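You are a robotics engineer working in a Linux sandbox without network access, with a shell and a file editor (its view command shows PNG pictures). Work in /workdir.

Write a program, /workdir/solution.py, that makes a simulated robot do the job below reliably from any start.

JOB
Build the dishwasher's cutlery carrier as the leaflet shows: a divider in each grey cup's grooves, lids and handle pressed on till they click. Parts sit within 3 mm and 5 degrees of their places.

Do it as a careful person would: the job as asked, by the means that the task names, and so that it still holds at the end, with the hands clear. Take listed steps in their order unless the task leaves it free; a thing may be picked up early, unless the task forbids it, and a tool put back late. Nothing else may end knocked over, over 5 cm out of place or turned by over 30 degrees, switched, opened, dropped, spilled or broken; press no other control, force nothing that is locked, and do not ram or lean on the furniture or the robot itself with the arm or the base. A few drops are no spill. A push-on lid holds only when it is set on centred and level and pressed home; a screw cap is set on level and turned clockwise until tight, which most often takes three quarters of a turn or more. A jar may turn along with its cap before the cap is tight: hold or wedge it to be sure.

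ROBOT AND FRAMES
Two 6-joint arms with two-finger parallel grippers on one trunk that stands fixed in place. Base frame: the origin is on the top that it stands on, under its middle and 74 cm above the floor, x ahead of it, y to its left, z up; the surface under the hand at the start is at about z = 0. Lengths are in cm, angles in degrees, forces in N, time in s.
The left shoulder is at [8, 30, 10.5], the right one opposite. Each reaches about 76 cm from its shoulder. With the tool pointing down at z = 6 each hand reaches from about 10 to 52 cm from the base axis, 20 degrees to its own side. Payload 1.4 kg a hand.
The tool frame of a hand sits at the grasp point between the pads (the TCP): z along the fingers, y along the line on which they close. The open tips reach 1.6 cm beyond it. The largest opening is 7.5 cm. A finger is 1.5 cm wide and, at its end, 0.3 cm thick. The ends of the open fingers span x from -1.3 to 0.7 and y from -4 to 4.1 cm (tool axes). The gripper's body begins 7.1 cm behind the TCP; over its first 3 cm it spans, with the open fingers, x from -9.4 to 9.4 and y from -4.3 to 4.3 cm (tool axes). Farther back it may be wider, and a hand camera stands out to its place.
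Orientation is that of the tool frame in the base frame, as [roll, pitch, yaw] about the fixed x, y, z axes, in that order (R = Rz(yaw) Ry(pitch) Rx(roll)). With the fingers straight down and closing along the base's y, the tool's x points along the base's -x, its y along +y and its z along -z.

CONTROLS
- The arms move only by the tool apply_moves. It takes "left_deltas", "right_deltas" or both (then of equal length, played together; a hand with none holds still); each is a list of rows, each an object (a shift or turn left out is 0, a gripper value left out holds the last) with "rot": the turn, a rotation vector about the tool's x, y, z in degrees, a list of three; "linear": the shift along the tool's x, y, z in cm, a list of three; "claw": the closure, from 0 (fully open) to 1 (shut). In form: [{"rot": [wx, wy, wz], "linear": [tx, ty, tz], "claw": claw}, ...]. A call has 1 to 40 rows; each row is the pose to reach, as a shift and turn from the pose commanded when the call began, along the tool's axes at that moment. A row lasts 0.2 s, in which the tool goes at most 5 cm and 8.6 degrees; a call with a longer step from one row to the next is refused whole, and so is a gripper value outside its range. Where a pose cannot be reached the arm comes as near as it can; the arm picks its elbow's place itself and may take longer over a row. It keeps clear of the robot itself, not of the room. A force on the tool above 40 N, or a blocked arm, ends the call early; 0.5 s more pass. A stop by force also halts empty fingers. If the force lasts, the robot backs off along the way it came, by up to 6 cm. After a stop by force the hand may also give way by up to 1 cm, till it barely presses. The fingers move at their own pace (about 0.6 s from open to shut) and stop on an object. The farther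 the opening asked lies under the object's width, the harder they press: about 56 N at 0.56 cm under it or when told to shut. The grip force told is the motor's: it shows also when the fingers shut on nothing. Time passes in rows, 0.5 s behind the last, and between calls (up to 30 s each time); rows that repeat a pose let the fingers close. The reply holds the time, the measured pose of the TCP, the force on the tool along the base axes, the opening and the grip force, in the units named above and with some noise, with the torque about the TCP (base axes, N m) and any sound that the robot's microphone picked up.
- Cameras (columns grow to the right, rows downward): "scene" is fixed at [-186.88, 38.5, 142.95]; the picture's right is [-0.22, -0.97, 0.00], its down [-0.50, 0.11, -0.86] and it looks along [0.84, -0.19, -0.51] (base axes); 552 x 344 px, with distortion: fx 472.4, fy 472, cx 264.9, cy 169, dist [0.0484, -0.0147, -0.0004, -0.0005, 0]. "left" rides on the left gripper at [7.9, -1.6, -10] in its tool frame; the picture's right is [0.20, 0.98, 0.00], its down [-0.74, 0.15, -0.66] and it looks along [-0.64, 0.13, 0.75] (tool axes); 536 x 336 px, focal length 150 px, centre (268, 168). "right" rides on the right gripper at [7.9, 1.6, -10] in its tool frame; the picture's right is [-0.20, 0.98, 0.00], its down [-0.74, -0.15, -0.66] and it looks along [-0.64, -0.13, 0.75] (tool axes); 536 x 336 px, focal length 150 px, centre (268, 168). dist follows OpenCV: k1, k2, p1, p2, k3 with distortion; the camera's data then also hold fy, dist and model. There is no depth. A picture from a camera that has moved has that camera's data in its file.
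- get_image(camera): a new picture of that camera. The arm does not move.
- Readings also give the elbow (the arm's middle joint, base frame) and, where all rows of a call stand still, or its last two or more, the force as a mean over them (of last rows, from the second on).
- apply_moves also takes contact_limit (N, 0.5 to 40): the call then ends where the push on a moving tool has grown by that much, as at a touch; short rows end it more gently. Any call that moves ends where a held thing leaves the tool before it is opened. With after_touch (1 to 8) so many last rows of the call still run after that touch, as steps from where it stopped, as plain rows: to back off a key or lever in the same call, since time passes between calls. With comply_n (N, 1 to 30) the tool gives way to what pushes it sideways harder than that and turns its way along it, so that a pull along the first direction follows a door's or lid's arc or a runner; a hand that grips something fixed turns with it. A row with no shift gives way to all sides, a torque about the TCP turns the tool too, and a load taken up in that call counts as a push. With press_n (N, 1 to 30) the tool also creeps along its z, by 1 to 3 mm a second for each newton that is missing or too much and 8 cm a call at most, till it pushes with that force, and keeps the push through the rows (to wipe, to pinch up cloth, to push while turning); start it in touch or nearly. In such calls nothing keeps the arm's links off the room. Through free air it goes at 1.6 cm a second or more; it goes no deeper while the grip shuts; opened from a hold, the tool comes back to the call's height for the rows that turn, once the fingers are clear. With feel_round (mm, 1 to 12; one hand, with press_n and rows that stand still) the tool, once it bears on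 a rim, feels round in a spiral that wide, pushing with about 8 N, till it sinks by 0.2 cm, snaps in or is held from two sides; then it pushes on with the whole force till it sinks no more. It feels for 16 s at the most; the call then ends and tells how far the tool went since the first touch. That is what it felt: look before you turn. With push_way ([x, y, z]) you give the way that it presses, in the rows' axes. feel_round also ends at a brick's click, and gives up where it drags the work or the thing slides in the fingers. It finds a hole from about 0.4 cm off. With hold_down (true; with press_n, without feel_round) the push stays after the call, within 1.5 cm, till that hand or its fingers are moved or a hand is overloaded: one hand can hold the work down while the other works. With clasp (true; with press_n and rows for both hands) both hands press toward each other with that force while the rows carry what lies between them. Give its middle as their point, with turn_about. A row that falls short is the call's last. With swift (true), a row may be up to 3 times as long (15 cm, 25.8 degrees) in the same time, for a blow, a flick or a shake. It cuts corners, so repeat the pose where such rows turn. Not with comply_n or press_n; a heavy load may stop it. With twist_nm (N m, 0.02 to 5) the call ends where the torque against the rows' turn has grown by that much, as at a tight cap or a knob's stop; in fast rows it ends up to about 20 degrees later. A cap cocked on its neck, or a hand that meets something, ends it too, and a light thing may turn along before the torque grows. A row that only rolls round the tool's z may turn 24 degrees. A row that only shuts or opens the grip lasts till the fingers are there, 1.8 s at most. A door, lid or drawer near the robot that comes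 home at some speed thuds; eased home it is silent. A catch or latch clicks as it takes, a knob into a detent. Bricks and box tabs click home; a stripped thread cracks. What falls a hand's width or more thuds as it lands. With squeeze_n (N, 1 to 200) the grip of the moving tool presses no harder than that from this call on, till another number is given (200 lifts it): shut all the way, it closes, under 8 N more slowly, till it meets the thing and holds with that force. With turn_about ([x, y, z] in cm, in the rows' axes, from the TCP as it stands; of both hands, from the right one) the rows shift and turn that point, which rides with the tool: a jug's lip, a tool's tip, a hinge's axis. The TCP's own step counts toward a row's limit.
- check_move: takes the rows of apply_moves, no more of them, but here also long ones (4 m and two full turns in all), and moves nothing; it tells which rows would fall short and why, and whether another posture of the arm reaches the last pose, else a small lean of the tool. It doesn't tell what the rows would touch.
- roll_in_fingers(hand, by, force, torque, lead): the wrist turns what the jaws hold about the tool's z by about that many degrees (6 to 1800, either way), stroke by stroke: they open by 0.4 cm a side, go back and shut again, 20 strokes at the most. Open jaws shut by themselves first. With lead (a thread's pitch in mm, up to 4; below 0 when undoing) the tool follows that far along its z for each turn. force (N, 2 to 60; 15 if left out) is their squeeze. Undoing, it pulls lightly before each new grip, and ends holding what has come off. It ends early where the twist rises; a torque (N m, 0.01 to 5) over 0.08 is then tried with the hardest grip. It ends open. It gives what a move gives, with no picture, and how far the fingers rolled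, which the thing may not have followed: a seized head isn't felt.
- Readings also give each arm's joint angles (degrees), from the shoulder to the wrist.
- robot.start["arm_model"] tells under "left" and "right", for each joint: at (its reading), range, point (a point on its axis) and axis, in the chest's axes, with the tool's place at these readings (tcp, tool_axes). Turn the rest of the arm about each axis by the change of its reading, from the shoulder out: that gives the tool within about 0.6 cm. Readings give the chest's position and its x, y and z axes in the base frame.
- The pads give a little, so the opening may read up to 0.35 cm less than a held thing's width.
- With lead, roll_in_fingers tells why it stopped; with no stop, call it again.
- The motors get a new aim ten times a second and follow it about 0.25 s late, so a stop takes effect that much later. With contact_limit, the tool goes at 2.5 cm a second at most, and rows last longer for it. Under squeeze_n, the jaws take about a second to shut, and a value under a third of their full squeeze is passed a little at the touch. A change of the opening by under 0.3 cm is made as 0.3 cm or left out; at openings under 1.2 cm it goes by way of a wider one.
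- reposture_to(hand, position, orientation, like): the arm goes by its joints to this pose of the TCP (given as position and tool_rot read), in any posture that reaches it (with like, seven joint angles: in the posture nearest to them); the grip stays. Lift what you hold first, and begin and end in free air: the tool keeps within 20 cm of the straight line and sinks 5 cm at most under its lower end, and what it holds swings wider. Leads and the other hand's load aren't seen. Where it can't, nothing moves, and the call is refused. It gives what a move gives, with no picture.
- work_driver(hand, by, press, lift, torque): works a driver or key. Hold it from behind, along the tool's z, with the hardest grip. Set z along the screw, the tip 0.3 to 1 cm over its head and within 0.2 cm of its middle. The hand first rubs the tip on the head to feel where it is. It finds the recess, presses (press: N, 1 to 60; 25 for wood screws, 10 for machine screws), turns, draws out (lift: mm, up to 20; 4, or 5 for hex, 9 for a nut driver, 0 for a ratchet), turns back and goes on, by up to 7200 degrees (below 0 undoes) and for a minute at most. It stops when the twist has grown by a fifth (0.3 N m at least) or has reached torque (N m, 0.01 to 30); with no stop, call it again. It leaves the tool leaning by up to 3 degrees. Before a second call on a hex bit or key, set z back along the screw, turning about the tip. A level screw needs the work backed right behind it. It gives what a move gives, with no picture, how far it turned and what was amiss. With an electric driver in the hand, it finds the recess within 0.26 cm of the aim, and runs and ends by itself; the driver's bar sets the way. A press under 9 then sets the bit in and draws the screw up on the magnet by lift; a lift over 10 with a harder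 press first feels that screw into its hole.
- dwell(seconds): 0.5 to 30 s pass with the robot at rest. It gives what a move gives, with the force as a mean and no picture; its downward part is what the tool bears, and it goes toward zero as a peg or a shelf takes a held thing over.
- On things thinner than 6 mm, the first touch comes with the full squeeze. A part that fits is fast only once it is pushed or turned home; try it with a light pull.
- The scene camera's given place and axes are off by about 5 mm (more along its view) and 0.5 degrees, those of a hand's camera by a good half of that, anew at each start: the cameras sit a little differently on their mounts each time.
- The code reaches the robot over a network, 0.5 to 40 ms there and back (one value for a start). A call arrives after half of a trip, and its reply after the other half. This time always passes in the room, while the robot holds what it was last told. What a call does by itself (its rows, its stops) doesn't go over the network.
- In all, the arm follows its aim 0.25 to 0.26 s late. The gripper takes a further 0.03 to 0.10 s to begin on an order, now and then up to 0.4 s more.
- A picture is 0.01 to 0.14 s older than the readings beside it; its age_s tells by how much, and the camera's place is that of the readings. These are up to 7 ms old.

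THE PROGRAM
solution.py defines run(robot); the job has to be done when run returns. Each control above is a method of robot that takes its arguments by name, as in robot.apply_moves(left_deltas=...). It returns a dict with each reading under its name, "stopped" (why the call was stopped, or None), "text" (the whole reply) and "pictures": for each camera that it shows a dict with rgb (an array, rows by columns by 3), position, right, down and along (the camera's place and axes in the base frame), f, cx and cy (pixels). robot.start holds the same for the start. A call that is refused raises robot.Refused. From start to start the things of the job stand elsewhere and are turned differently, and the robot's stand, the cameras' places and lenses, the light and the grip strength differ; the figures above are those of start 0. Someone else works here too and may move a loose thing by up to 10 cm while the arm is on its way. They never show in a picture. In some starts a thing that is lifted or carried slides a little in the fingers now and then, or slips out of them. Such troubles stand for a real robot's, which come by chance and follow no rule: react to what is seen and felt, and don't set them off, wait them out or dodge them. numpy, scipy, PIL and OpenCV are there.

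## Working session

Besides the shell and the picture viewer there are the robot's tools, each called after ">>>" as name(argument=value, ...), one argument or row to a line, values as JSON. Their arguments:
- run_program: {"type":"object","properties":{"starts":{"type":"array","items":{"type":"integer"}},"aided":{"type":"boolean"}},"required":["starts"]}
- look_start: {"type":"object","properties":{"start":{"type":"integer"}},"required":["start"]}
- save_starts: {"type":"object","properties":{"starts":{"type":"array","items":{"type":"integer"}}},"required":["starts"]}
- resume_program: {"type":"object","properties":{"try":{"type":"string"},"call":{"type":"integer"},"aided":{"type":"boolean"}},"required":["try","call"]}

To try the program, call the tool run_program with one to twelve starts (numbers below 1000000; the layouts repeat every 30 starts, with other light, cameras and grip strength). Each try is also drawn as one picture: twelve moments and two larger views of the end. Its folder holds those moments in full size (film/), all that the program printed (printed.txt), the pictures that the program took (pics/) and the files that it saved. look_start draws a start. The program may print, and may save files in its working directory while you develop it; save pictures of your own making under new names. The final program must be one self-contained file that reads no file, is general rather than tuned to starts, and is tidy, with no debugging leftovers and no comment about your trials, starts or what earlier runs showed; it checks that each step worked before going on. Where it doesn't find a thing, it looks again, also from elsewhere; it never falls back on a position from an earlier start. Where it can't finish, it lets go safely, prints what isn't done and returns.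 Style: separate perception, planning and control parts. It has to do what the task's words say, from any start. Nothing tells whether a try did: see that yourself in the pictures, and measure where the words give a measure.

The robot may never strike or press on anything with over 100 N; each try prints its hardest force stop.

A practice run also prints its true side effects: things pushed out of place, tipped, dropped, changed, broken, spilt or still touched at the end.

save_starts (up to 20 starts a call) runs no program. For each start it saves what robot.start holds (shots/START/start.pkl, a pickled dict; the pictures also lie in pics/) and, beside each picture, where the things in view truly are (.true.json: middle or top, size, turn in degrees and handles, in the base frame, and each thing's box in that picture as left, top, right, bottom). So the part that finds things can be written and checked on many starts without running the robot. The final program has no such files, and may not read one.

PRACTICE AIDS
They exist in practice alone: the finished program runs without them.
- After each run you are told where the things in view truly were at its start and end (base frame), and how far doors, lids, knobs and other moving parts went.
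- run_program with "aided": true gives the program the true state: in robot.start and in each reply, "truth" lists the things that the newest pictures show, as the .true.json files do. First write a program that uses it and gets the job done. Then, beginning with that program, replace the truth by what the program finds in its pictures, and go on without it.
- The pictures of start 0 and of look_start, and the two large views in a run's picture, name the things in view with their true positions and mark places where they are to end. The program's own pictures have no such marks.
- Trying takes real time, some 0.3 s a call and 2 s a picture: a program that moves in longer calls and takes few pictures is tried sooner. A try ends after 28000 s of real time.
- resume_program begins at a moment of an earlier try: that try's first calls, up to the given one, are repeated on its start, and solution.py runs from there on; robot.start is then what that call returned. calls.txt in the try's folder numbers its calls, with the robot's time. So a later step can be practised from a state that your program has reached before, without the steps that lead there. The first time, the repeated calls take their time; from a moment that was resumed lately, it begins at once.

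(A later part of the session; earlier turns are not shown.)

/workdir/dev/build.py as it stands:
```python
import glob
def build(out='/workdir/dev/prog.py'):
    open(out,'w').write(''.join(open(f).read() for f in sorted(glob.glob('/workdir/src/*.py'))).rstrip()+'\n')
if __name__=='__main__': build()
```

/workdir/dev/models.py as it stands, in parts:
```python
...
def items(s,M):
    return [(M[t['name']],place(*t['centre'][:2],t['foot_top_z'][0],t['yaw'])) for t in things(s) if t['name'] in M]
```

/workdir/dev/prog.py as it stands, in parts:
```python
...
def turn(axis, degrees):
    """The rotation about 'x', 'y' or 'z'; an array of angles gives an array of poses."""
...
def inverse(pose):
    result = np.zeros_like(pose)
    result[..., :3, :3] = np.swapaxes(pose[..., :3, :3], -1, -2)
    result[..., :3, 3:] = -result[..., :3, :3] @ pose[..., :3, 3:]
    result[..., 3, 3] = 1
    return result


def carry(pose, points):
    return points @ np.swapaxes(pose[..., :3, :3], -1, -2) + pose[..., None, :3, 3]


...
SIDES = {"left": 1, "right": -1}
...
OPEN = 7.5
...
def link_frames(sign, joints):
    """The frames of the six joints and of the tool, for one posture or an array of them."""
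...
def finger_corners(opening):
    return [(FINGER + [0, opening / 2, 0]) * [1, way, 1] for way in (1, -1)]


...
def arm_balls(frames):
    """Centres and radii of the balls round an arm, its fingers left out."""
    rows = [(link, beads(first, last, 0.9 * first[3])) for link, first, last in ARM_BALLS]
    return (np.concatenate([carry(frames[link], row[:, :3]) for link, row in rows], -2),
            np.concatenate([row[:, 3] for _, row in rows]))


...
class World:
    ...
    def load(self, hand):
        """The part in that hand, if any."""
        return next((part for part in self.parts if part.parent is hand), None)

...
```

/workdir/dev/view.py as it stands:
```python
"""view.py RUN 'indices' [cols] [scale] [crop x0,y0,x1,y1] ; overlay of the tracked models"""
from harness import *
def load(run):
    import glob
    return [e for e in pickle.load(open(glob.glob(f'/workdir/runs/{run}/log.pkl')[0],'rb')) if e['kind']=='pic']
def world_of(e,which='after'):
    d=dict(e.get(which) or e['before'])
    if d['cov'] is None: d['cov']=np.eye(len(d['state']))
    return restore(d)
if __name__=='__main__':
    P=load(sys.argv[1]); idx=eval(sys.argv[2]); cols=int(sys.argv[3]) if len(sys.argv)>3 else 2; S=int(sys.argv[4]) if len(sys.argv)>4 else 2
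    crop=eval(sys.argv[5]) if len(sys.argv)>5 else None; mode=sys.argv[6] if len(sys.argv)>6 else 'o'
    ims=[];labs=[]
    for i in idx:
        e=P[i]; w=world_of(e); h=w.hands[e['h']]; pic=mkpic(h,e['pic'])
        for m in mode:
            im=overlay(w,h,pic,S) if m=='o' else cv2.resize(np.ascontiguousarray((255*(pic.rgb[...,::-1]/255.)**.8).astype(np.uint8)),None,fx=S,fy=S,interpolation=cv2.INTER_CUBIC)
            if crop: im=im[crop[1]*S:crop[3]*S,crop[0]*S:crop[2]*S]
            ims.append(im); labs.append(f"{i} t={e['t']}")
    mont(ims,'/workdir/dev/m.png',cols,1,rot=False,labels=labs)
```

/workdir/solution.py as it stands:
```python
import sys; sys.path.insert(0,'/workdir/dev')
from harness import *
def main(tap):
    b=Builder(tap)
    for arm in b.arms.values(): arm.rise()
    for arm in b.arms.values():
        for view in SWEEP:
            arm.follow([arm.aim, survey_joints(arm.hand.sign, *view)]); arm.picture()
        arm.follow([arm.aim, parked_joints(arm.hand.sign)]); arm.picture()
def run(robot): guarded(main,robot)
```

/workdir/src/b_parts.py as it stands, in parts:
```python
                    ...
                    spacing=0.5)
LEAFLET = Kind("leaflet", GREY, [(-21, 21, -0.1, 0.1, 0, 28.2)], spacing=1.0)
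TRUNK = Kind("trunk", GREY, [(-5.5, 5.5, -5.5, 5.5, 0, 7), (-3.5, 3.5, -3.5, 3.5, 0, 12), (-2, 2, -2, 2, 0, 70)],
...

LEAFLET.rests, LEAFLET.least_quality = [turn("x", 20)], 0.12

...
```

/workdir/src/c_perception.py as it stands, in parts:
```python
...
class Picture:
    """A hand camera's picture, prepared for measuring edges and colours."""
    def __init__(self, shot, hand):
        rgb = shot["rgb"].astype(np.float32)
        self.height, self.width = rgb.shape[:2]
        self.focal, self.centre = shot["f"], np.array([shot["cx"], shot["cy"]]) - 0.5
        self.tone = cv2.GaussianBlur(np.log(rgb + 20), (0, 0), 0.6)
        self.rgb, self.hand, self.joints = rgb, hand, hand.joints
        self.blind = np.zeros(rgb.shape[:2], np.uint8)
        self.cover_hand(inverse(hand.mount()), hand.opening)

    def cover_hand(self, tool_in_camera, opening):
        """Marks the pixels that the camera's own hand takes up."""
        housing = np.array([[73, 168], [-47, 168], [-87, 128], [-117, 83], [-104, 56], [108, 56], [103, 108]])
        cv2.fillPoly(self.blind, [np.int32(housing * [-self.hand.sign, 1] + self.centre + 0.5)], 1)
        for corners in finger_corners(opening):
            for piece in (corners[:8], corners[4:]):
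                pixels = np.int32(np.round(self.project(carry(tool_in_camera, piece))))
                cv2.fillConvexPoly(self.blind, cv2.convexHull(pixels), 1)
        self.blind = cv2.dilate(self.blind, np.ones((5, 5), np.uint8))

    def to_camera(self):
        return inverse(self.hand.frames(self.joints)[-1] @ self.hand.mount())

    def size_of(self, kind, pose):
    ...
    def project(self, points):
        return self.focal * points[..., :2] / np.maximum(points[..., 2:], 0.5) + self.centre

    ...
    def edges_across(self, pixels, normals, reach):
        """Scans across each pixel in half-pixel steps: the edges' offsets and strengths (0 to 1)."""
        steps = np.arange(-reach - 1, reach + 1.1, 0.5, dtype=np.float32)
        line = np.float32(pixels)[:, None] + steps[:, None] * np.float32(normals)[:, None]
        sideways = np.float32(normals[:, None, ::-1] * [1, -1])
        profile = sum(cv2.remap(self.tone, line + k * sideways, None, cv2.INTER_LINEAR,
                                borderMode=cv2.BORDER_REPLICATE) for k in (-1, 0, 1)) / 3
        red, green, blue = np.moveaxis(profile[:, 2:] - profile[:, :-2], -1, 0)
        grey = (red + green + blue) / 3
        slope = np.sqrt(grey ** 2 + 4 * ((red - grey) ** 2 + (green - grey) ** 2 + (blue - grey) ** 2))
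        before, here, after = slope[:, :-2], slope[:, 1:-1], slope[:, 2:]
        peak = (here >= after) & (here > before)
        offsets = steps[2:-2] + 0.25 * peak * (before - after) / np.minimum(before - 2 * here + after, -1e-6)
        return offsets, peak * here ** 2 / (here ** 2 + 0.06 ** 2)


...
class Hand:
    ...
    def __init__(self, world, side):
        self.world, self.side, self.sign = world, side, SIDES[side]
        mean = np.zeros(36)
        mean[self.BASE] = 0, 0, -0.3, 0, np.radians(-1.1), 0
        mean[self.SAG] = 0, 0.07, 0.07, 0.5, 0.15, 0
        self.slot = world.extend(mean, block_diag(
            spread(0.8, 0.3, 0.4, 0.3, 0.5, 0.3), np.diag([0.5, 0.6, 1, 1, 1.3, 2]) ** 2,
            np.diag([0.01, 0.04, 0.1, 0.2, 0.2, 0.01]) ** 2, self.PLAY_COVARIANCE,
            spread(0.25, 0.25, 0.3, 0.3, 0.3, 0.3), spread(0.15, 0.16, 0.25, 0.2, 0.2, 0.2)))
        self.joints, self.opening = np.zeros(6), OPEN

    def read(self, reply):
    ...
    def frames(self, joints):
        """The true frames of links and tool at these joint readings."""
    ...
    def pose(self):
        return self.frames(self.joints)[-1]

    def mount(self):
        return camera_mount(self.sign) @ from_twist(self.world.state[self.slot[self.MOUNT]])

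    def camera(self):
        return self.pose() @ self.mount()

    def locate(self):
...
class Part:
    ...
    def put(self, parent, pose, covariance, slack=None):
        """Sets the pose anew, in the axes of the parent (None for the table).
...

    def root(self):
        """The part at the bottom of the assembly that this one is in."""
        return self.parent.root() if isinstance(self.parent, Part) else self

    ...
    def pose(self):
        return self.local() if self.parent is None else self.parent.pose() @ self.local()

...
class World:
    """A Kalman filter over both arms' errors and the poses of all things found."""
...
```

```bash
cd /workdir && grep -l "meet the other arm" runs/*/printed.txt; cd dev; python3 - <<'E'
from harness import *
L=pickle.load(open('/workdir/runs/010_start2/log.pkl','rb'))
for e in L:
    if e['kind']=='move' and 'snap' in e['rep']['text']: print(repr(e['rep']['heard']))
print(set(str(e['rep']['stopped']) for e in L if e['kind']=='move'))
E
grep -h -B3 "meet the other arm" ../runs/006_start4/printed.txt | cut -c1-300 | head -20; ls ../runs/006_start4; cat ../runs/006_start4/solution.py | head -50
```

```text
runs/006_start14/printed.txt
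runs/006_start16/printed.txt
runs/006_start20/printed.txt
runs/006_start4/printed.txt
'snap'
{"stopped in row 5 (right hand): the force on the tool changed by as much as was asked; the commanded pose now lies on the row's line, as far along as the tool got", 'None'}
['left hand out of reach, approached as far as the arm can: row 5 (row 5: the arm would meet the other arm; short by 0.9 cm and 0.0 degrees)']
['right hand out of reach, approached as far as the arm can: row 1 (row 1: the arm would meet the other arm; short by 2.1 cm and 2.0 degrees)']
['right hand out of reach, approached as far as the arm can: row 2 (row 2: the arm would meet the other arm; short by 0.6 cm and 9.0 degrees)']
['right hand out of reach, approached as far as the arm can: row 9 (row 9: joint 4 at its end (1 is at the shoulder); short by 1.0 cm and 7.0 degrees)']
['left hand out of reach, approached as far as the arm can: row 3 (row 3: the arm would meet the other arm; short by 0.5 cm and 1.0 degrees)']
calls.txt
film
film.png
log.pkl
pics
printed.txt
solution.py
import sys; sys.path.insert(0,'/workdir/dev')
from expl import *
def run(robot):
    L,R=Arm(robot,'left'),Arm(robot,'right')
    rng=np.random.default_rng(1)
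    def see(A,p,yaw,pitch,roll=0,tag='',claw=None):
        if A.go(down(p,yaw,pitch,roll),hold=1,claw=claw,step=4): A.look(tag)
    L.line(down([40,30,22],0,30)); R.line(down([40,-27,22],0,30))
    for p,yaw,pitch in (([40,-15,18],20,15),([30,-10,16],0,0),([30,-10,16],70,5),([25,-2,17],90,15),([35,5,18],60,25),([20,0,20],90,30),([28,-12,22],45,20),([25,-18,15],-20,0),([24,-20,15],45,-5),([33,-12,15],100,0),([33,-12,15],-30,5),([22,8,17],90,25),([38,0,17],30,20)):
        see(R,p,yaw,pitch,tag='cal')
    # small steps
    R.go(down([25,-5,16],90,20),hold=1); R.look('step')
    q0=ik('right',R.cmd)
    for k,d in enumerate([.3,.6,.9,1.2,1.5,1.2,.9,.6,.3,0,-.3,-.6,-.9,-.6,-.3,0,.3]):
        R.play([fk('right',q0+d)]); 
        if k in (1,4,6,9,12,15): R.look('step')
    for rep in range(3):
        R.play([fk('right',q0+rng.normal(0,2,6))]*2)
        R.play([fk('right',q0+a) for a in (1.2,1.2,-.9,-.9,.6,.6,-.35,-.35,0)]); R.look('dither')
    # left hand seen from the side
    R.go(down([26,-12,15],45,5))
    L.go(down([36,15,16],0,20)); L.go(down([33,3,15],-5,20))
    see(R,[26,-12,15],45,5,tag='hand'); see(R,[30,-11,14],50,5,tag='hand'); see(R,[34,-11,14],120,0,tag='hand')
    R.go(down([35,-25,22],0,30))
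    for p,yaw,pitch in (([40,15,18],-20,15),([30,10,16],0,0),([30,10,16],-70,5),([25,2,17],-90,15),([35,-5,18],-60,25),([20,0,20],-90,30),([28,12,22],-45,20),([25,18,15],20,0),([24,20,15],-45,-5),([33,12,15],-100,0),([33,22,15],30,5),([22,-8,17],-90,25),([38,0,17],-30,20)):
        see(L,p,yaw,pitch,tag='cal')
    save()
```

```bash
cd /workdir/dev; python3 - <<'E'
from harness import *
for r in ('006_start4','006_start14'):
  L=pickle.load(open(f'/workdir/runs/{r}/log.pkl','rb'))
  for e in L:
    rep=e.get('rep') or e.get('reply') or e
    if 'left_joint angles' not in rep: continue
    B=[arm_balls(link_frames(s,np.delete(rep[h+'_joint angles'],2))) for h,s in SIDES.items()]
    d=np.linalg.norm(B[0][0][:,None]-B[1][0],axis=2)-B[0][1][:,None]-B[1][1]
    if d.min()<12 or 'other arm' in rep.get('text',''): print(r,'%.1f'%d.min(),np.unravel_index(d.argmin(),d.shape),'REFUSED' if 'other arm' in rep.get('text','') else '',rep['left_position'],rep['right_position'])
print(L[0].keys())
E
```

```text
006_start4 11.9 (np.int64(33), np.int64(25))  [40.02, 29.97, 22.01] [34.83, 5.12, 18.25]
006_start4 11.9 (np.int64(33), np.int64(25))  [40.02, 29.97, 22.01] [34.83, 5.12, 18.25]
006_start4 0.6 (np.int64(15), np.int64(15)) REFUSED [33.49, 4.07, 15.1] [25.95, -11.85, 15.05]
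006_start4 0.6 (np.int64(15), np.int64(15))  [33.48, 4.06, 15.1] [25.96, -11.85, 15.05]
006_start4 0.6 (np.int64(15), np.int64(15))  [33.48, 4.06, 15.1] [25.96, -11.85, 15.05]
006_start4 0.6 (np.int64(15), np.int64(15)) REFUSED [33.48, 4.06, 15.11] [25.96, -11.85, 15.05]
006_start4 0.6 (np.int64(15), np.int64(15)) REFUSED [33.48, 4.06, 15.11] [25.96, -11.85, 15.05]
006_start4 0.6 (np.int64(15), np.int64(15)) REFUSED [33.48, 4.06, 15.11] [26.03, -12.1, 15.13]
006_start4 0.6 (np.int64(15), np.int64(15)) REFUSED [33.48, 4.06, 15.11] [26.03, -12.1, 15.13]
006_start4 7.9 (np.int64(15), np.int64(15))  [33.48, 4.05, 15.11] [19.38, -15.41, 17.82]
006_start4 10.1 (np.int64(19), np.int64(25))  [30.31, 10.89, 15.97] [19.36, -15.41, 17.81]
006_start4 10.1 (np.int64(19), np.int64(25))  [30.31, 10.89, 15.97] [19.36, -15.41, 17.81]
006_start4 2.5 (np.int64(15), np.int64(15))  [25.42, 3.08, 16.99] [19.36, -15.42, 17.81]
006_start4 2.5 (np.int64(15), np.int64(15))  [25.42, 3.08, 16.99] [19.36, -15.42, 17.81]
006_start4 3.2 (np.int64(26), np.int64(25))  [35.07, -4.07, 18.01] [19.43, -15.58, 17.81]
006_start4 3.2 (np.int64(26), np.int64(25))  [35.07, -4.07, 18.01] [19.43, -15.58, 17.81]
006_start4 0.3 (np.int64(19), np.int64(15)) REFUSED [26.95, -1.91, 19.85] [19.29, -15.64, 17.84]
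006_start4 0.3 (np.int64(19), np.int64(15)) REFUSED [26.95, -1.91, 19.85] [19.29, -15.64, 17.84]
006_start4 4.0 (np.int64(33), np.int64(25))  [37.52, -7.21, 16.84] [19.27, -15.65, 17.83]
006_start4 4.0 (np.int64(33), np.int64(25))  [37.52, -7.21, 16.84] [19.27, -15.65, 17.83]
006_start14 12.0 (np.int64(33), np.int64(25))  [36.02, 14.87, 15.92] [25.82, -11.81, 14.98]
006_start14 0.2 (np.int64(15), np.int64(15)) REFUSED [33.17, 3.87, 15.07] [25.83, -11.81, 14.98]
006_start14 0.2 (np.int64(15), np.int64(15))  [33.18, 3.88, 15.08] [25.83, -11.81, 14.98]
006_start14 0.2 (np.int64(15), np.int64(15))  [33.18, 3.88, 15.08] [25.83, -11.81, 14.98]
006_start14 0.2 (np.int64(15), np.int64(15)) REFUSED [33.18, 3.88, 15.08] [25.83, -11.81, 14.98]
006_start14 0.2 (np.int64(15), np.int64(15)) REFUSED [33.18, 3.88, 15.08] [25.83, -11.81, 14.98]
006_start14 0.2 (np.int64(15), np.int64(15)) REFUSED [33.18, 3.88, 15.08] [25.91, -11.88, 14.99]
006_start14 0.2 (np.int64(15), np.int64(15)) REFUSED [33.18, 3.88, 15.08] [25.91, -11.88, 14.99]
006_start14 7.1 (np.int64(15), np.int64(15))  [33.19, 3.87, 15.08] [19.49, -14.99, 17.84]
006_start14 9.8 (np.int64(19), np.int64(25))  [30.41, 11.06, 15.91] [19.49, -14.99, 17.83]
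006_start14 9.8 (np.int64(19), np.int64(25))  [30.41, 11.06, 15.91] [19.49, -14.99, 17.83]
006_start14 2.0 (np.int64(15), np.int64(15))  [25.42, 3.11, 16.94] [19.48, -14.99, 17.83]
006_start14 2.0 (np.int64(15), np.int64(15))  [25.42, 3.11, 16.94] [19.48, -14.99, 17.83]
006_start14 3.2 (np.int64(26), np.int64(25))  [35.31, -4.14, 18.1] [19.49, -15.48, 17.84]
006_start14 3.2 (np.int64(26), np.int64(25))  [35.31, -4.14, 18.1] [19.49, -15.48, 17.84]
006_start14 -0.2 (np.int64(19), np.int64(15)) REFUSED [27.86, -2.31, 19.86] [19.16, -15.45, 17.88]
006_start14 -0.2 (np.int64(19), np.int64(15)) REFUSED [27.86, -2.31, 19.86] [19.16, -15.45, 17.88]
006_start14 7.1 (np.int64(33), np.int64(25))  [40.6, -5.19, 16.88] [19.17, -15.43, 17.88]
006_start14 7.1 (np.int64(33), np.int64(25))  [40.6, -5.19, 16.88] [19.17, -15.43, 17.88]
dict_keys(['kind', 'h', 'cmd', 'rep', 'dt'])
```

```bash
cd /workdir && cp -r src dev/src_v2 && python3 - <<'E'
def sub(p,a,b,n=1):
    s=open(p).read(); assert a in s,(p,a); open(p,'w').write(s.replace(a,b) if n==0 else s.replace(a,b,n))
p='src/b_parts.py'
sub(p,'[(-21, 21, -0.1, 0.1, 0, 28.2)]','[(-21, 21, -0.1, 0.1, 0, 30)]')
sub(p,'[turn("x", 20)], 0.12','[turn("x", 30)], 0.15')
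p='src/c_perception.py'
sub(p,'''        self.rgb, self.hand, self.joints = rgb, hand, hand.joints
        self.blind = np.zeros(rgb.shape[:2], np.uint8)
        self.cover_hand(inverse(hand.mount()), hand.opening)

    def cover_hand(self, tool_in_camera, opening):
        """Marks the pixels that the camera's own hand takes up."""
        housing = np.array([[73, 168], [-47, 168], [-87, 128], [-117, 83], [-104, 56], [108, 56], [103, 108]])
        cv2.fillPoly(self.blind, [np.int32(housing * [-self.hand.sign, 1] + self.centre + 0.5)], 1)
        for corners in finger_corners(opening):
            for piece in (corners[:8], corners[4:]):
                pixels = np.int32(np.round(self.project(carry(tool_in_camera, piece))))
                cv2.fillConvexPoly(self.blind, cv2.convexHull(pixels), 1)
        self.blind = cv2.dilate(self.blind, np.ones((5, 5), np.uint8))

    def to_camera(self):
        return inverse(self.hand.frames(self.joints)[-1] @ self.hand.mount())
''','''        self.rgb, self.hand, self.joints, self.opening = rgb, hand, hand.joints, hand.opening
        slopes = np.hypot(*np.gradient(self.tone.mean(2)))
        self.contrast = np.clip(CONTRAST * np.percentile(slopes, 97), 0.035, 0.06)

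    @functools.cached_property
    def blind(self):
        """Marks the pixels that the camera's own hand takes up."""
        mask = np.zeros((self.height, self.width), np.uint8)
        housing = np.array([[73, 168], [-47, 168], [-87, 128], [-117, 83], [-104, 56], [108, 56], [103, 108]])
        cv2.fillPoly(mask, [np.int32(housing * [-self.hand.sign, 1] + self.centre + 0.5)], 1)
        for corners in finger_corners(self.opening):
            for piece in (corners[:8], corners[4:]):
                pixels = np.int32(np.round(self.project(carry(inverse(self.hand.mount()), piece))))
                cv2.fillConvexPoly(mask, cv2.convexHull(pixels), 1)
        return cv2.dilate(mask, np.ones((5, 5), np.uint8))

    def to_camera(self):
        return inverse(self.hand.camera_at(self.joints))
''')
sub(p,'(here ** 2 + 0.06 ** 2)','(here ** 2 + self.contrast ** 2)')
sub(p,'''    def camera(self):
        return self.pose() @ self.mount()
''','''    def camera_at(self, joints):
        return self.frames(joints)[-1] @ self.mount()

    def camera(self):
        return self.camera_at(self.joints)
''')
sub(p,'''    def root(self):''','''    def lose(self):
        """Keeps the pose only as a hint where to look for the part."""
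        self.put(None, self.pose(), np.eye(6))
        self.found = False

    def root(self):''')
sub(p,'''        self.joints, self.opening = np.zeros(6), OPEN
''','''        self.joints, self.opening, self.grip = np.zeros(6), OPEN, None
''')
sub(p,'CONTRAST *','0.4 *')
E
python3 dev/build.py; cd dev; python3 - <<'E'
from view import *
for r in ('011_start1','011_start2','011_start3','011_start9','011_start12','010_start2','010_start5','010_start11','010_start23'):
    P=load(r); w=World(); o={'left':[],'right':[]}
    for e in P:
        p=Picture(e['pic'],w.hands[e['h']]); o[e['h']].append(np.percentile(np.hypot(*np.gradient(p.tone.mean(2))),97))
    print(r,[np.percentile(v,[0,50,100]).round(3).tolist() for v in o.values()])
E
```

```text
011_start1 [[0.221, 0.292, 0.352], [0.193, 0.23, 0.251]]
011_start2 [[0.254, 0.299, 0.389], [0.18, 0.21, 0.252]]
011_start3 [[0.235, 0.348, 0.378], [0.17, 0.201, 0.226]]
011_start9 [[0.18, 0.219, 0.266], [0.28, 0.332, 0.365]]
011_start12 [[0.204, 0.285, 0.369], [0.296, 0.336, 0.394]]
010_start2 [[0.222, 0.362, 0.393], [0.199, 0.208, 0.249]]
010_start5 [[0.2, 0.332, 0.368], [0.242, 0.294, 0.355]]
010_start11 [[0.181, 0.294, 0.323], [0.246, 0.289, 0.354]]
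010_start23 [[0.182, 0.253, 0.272], [0.255, 0.276, 0.34]]
```

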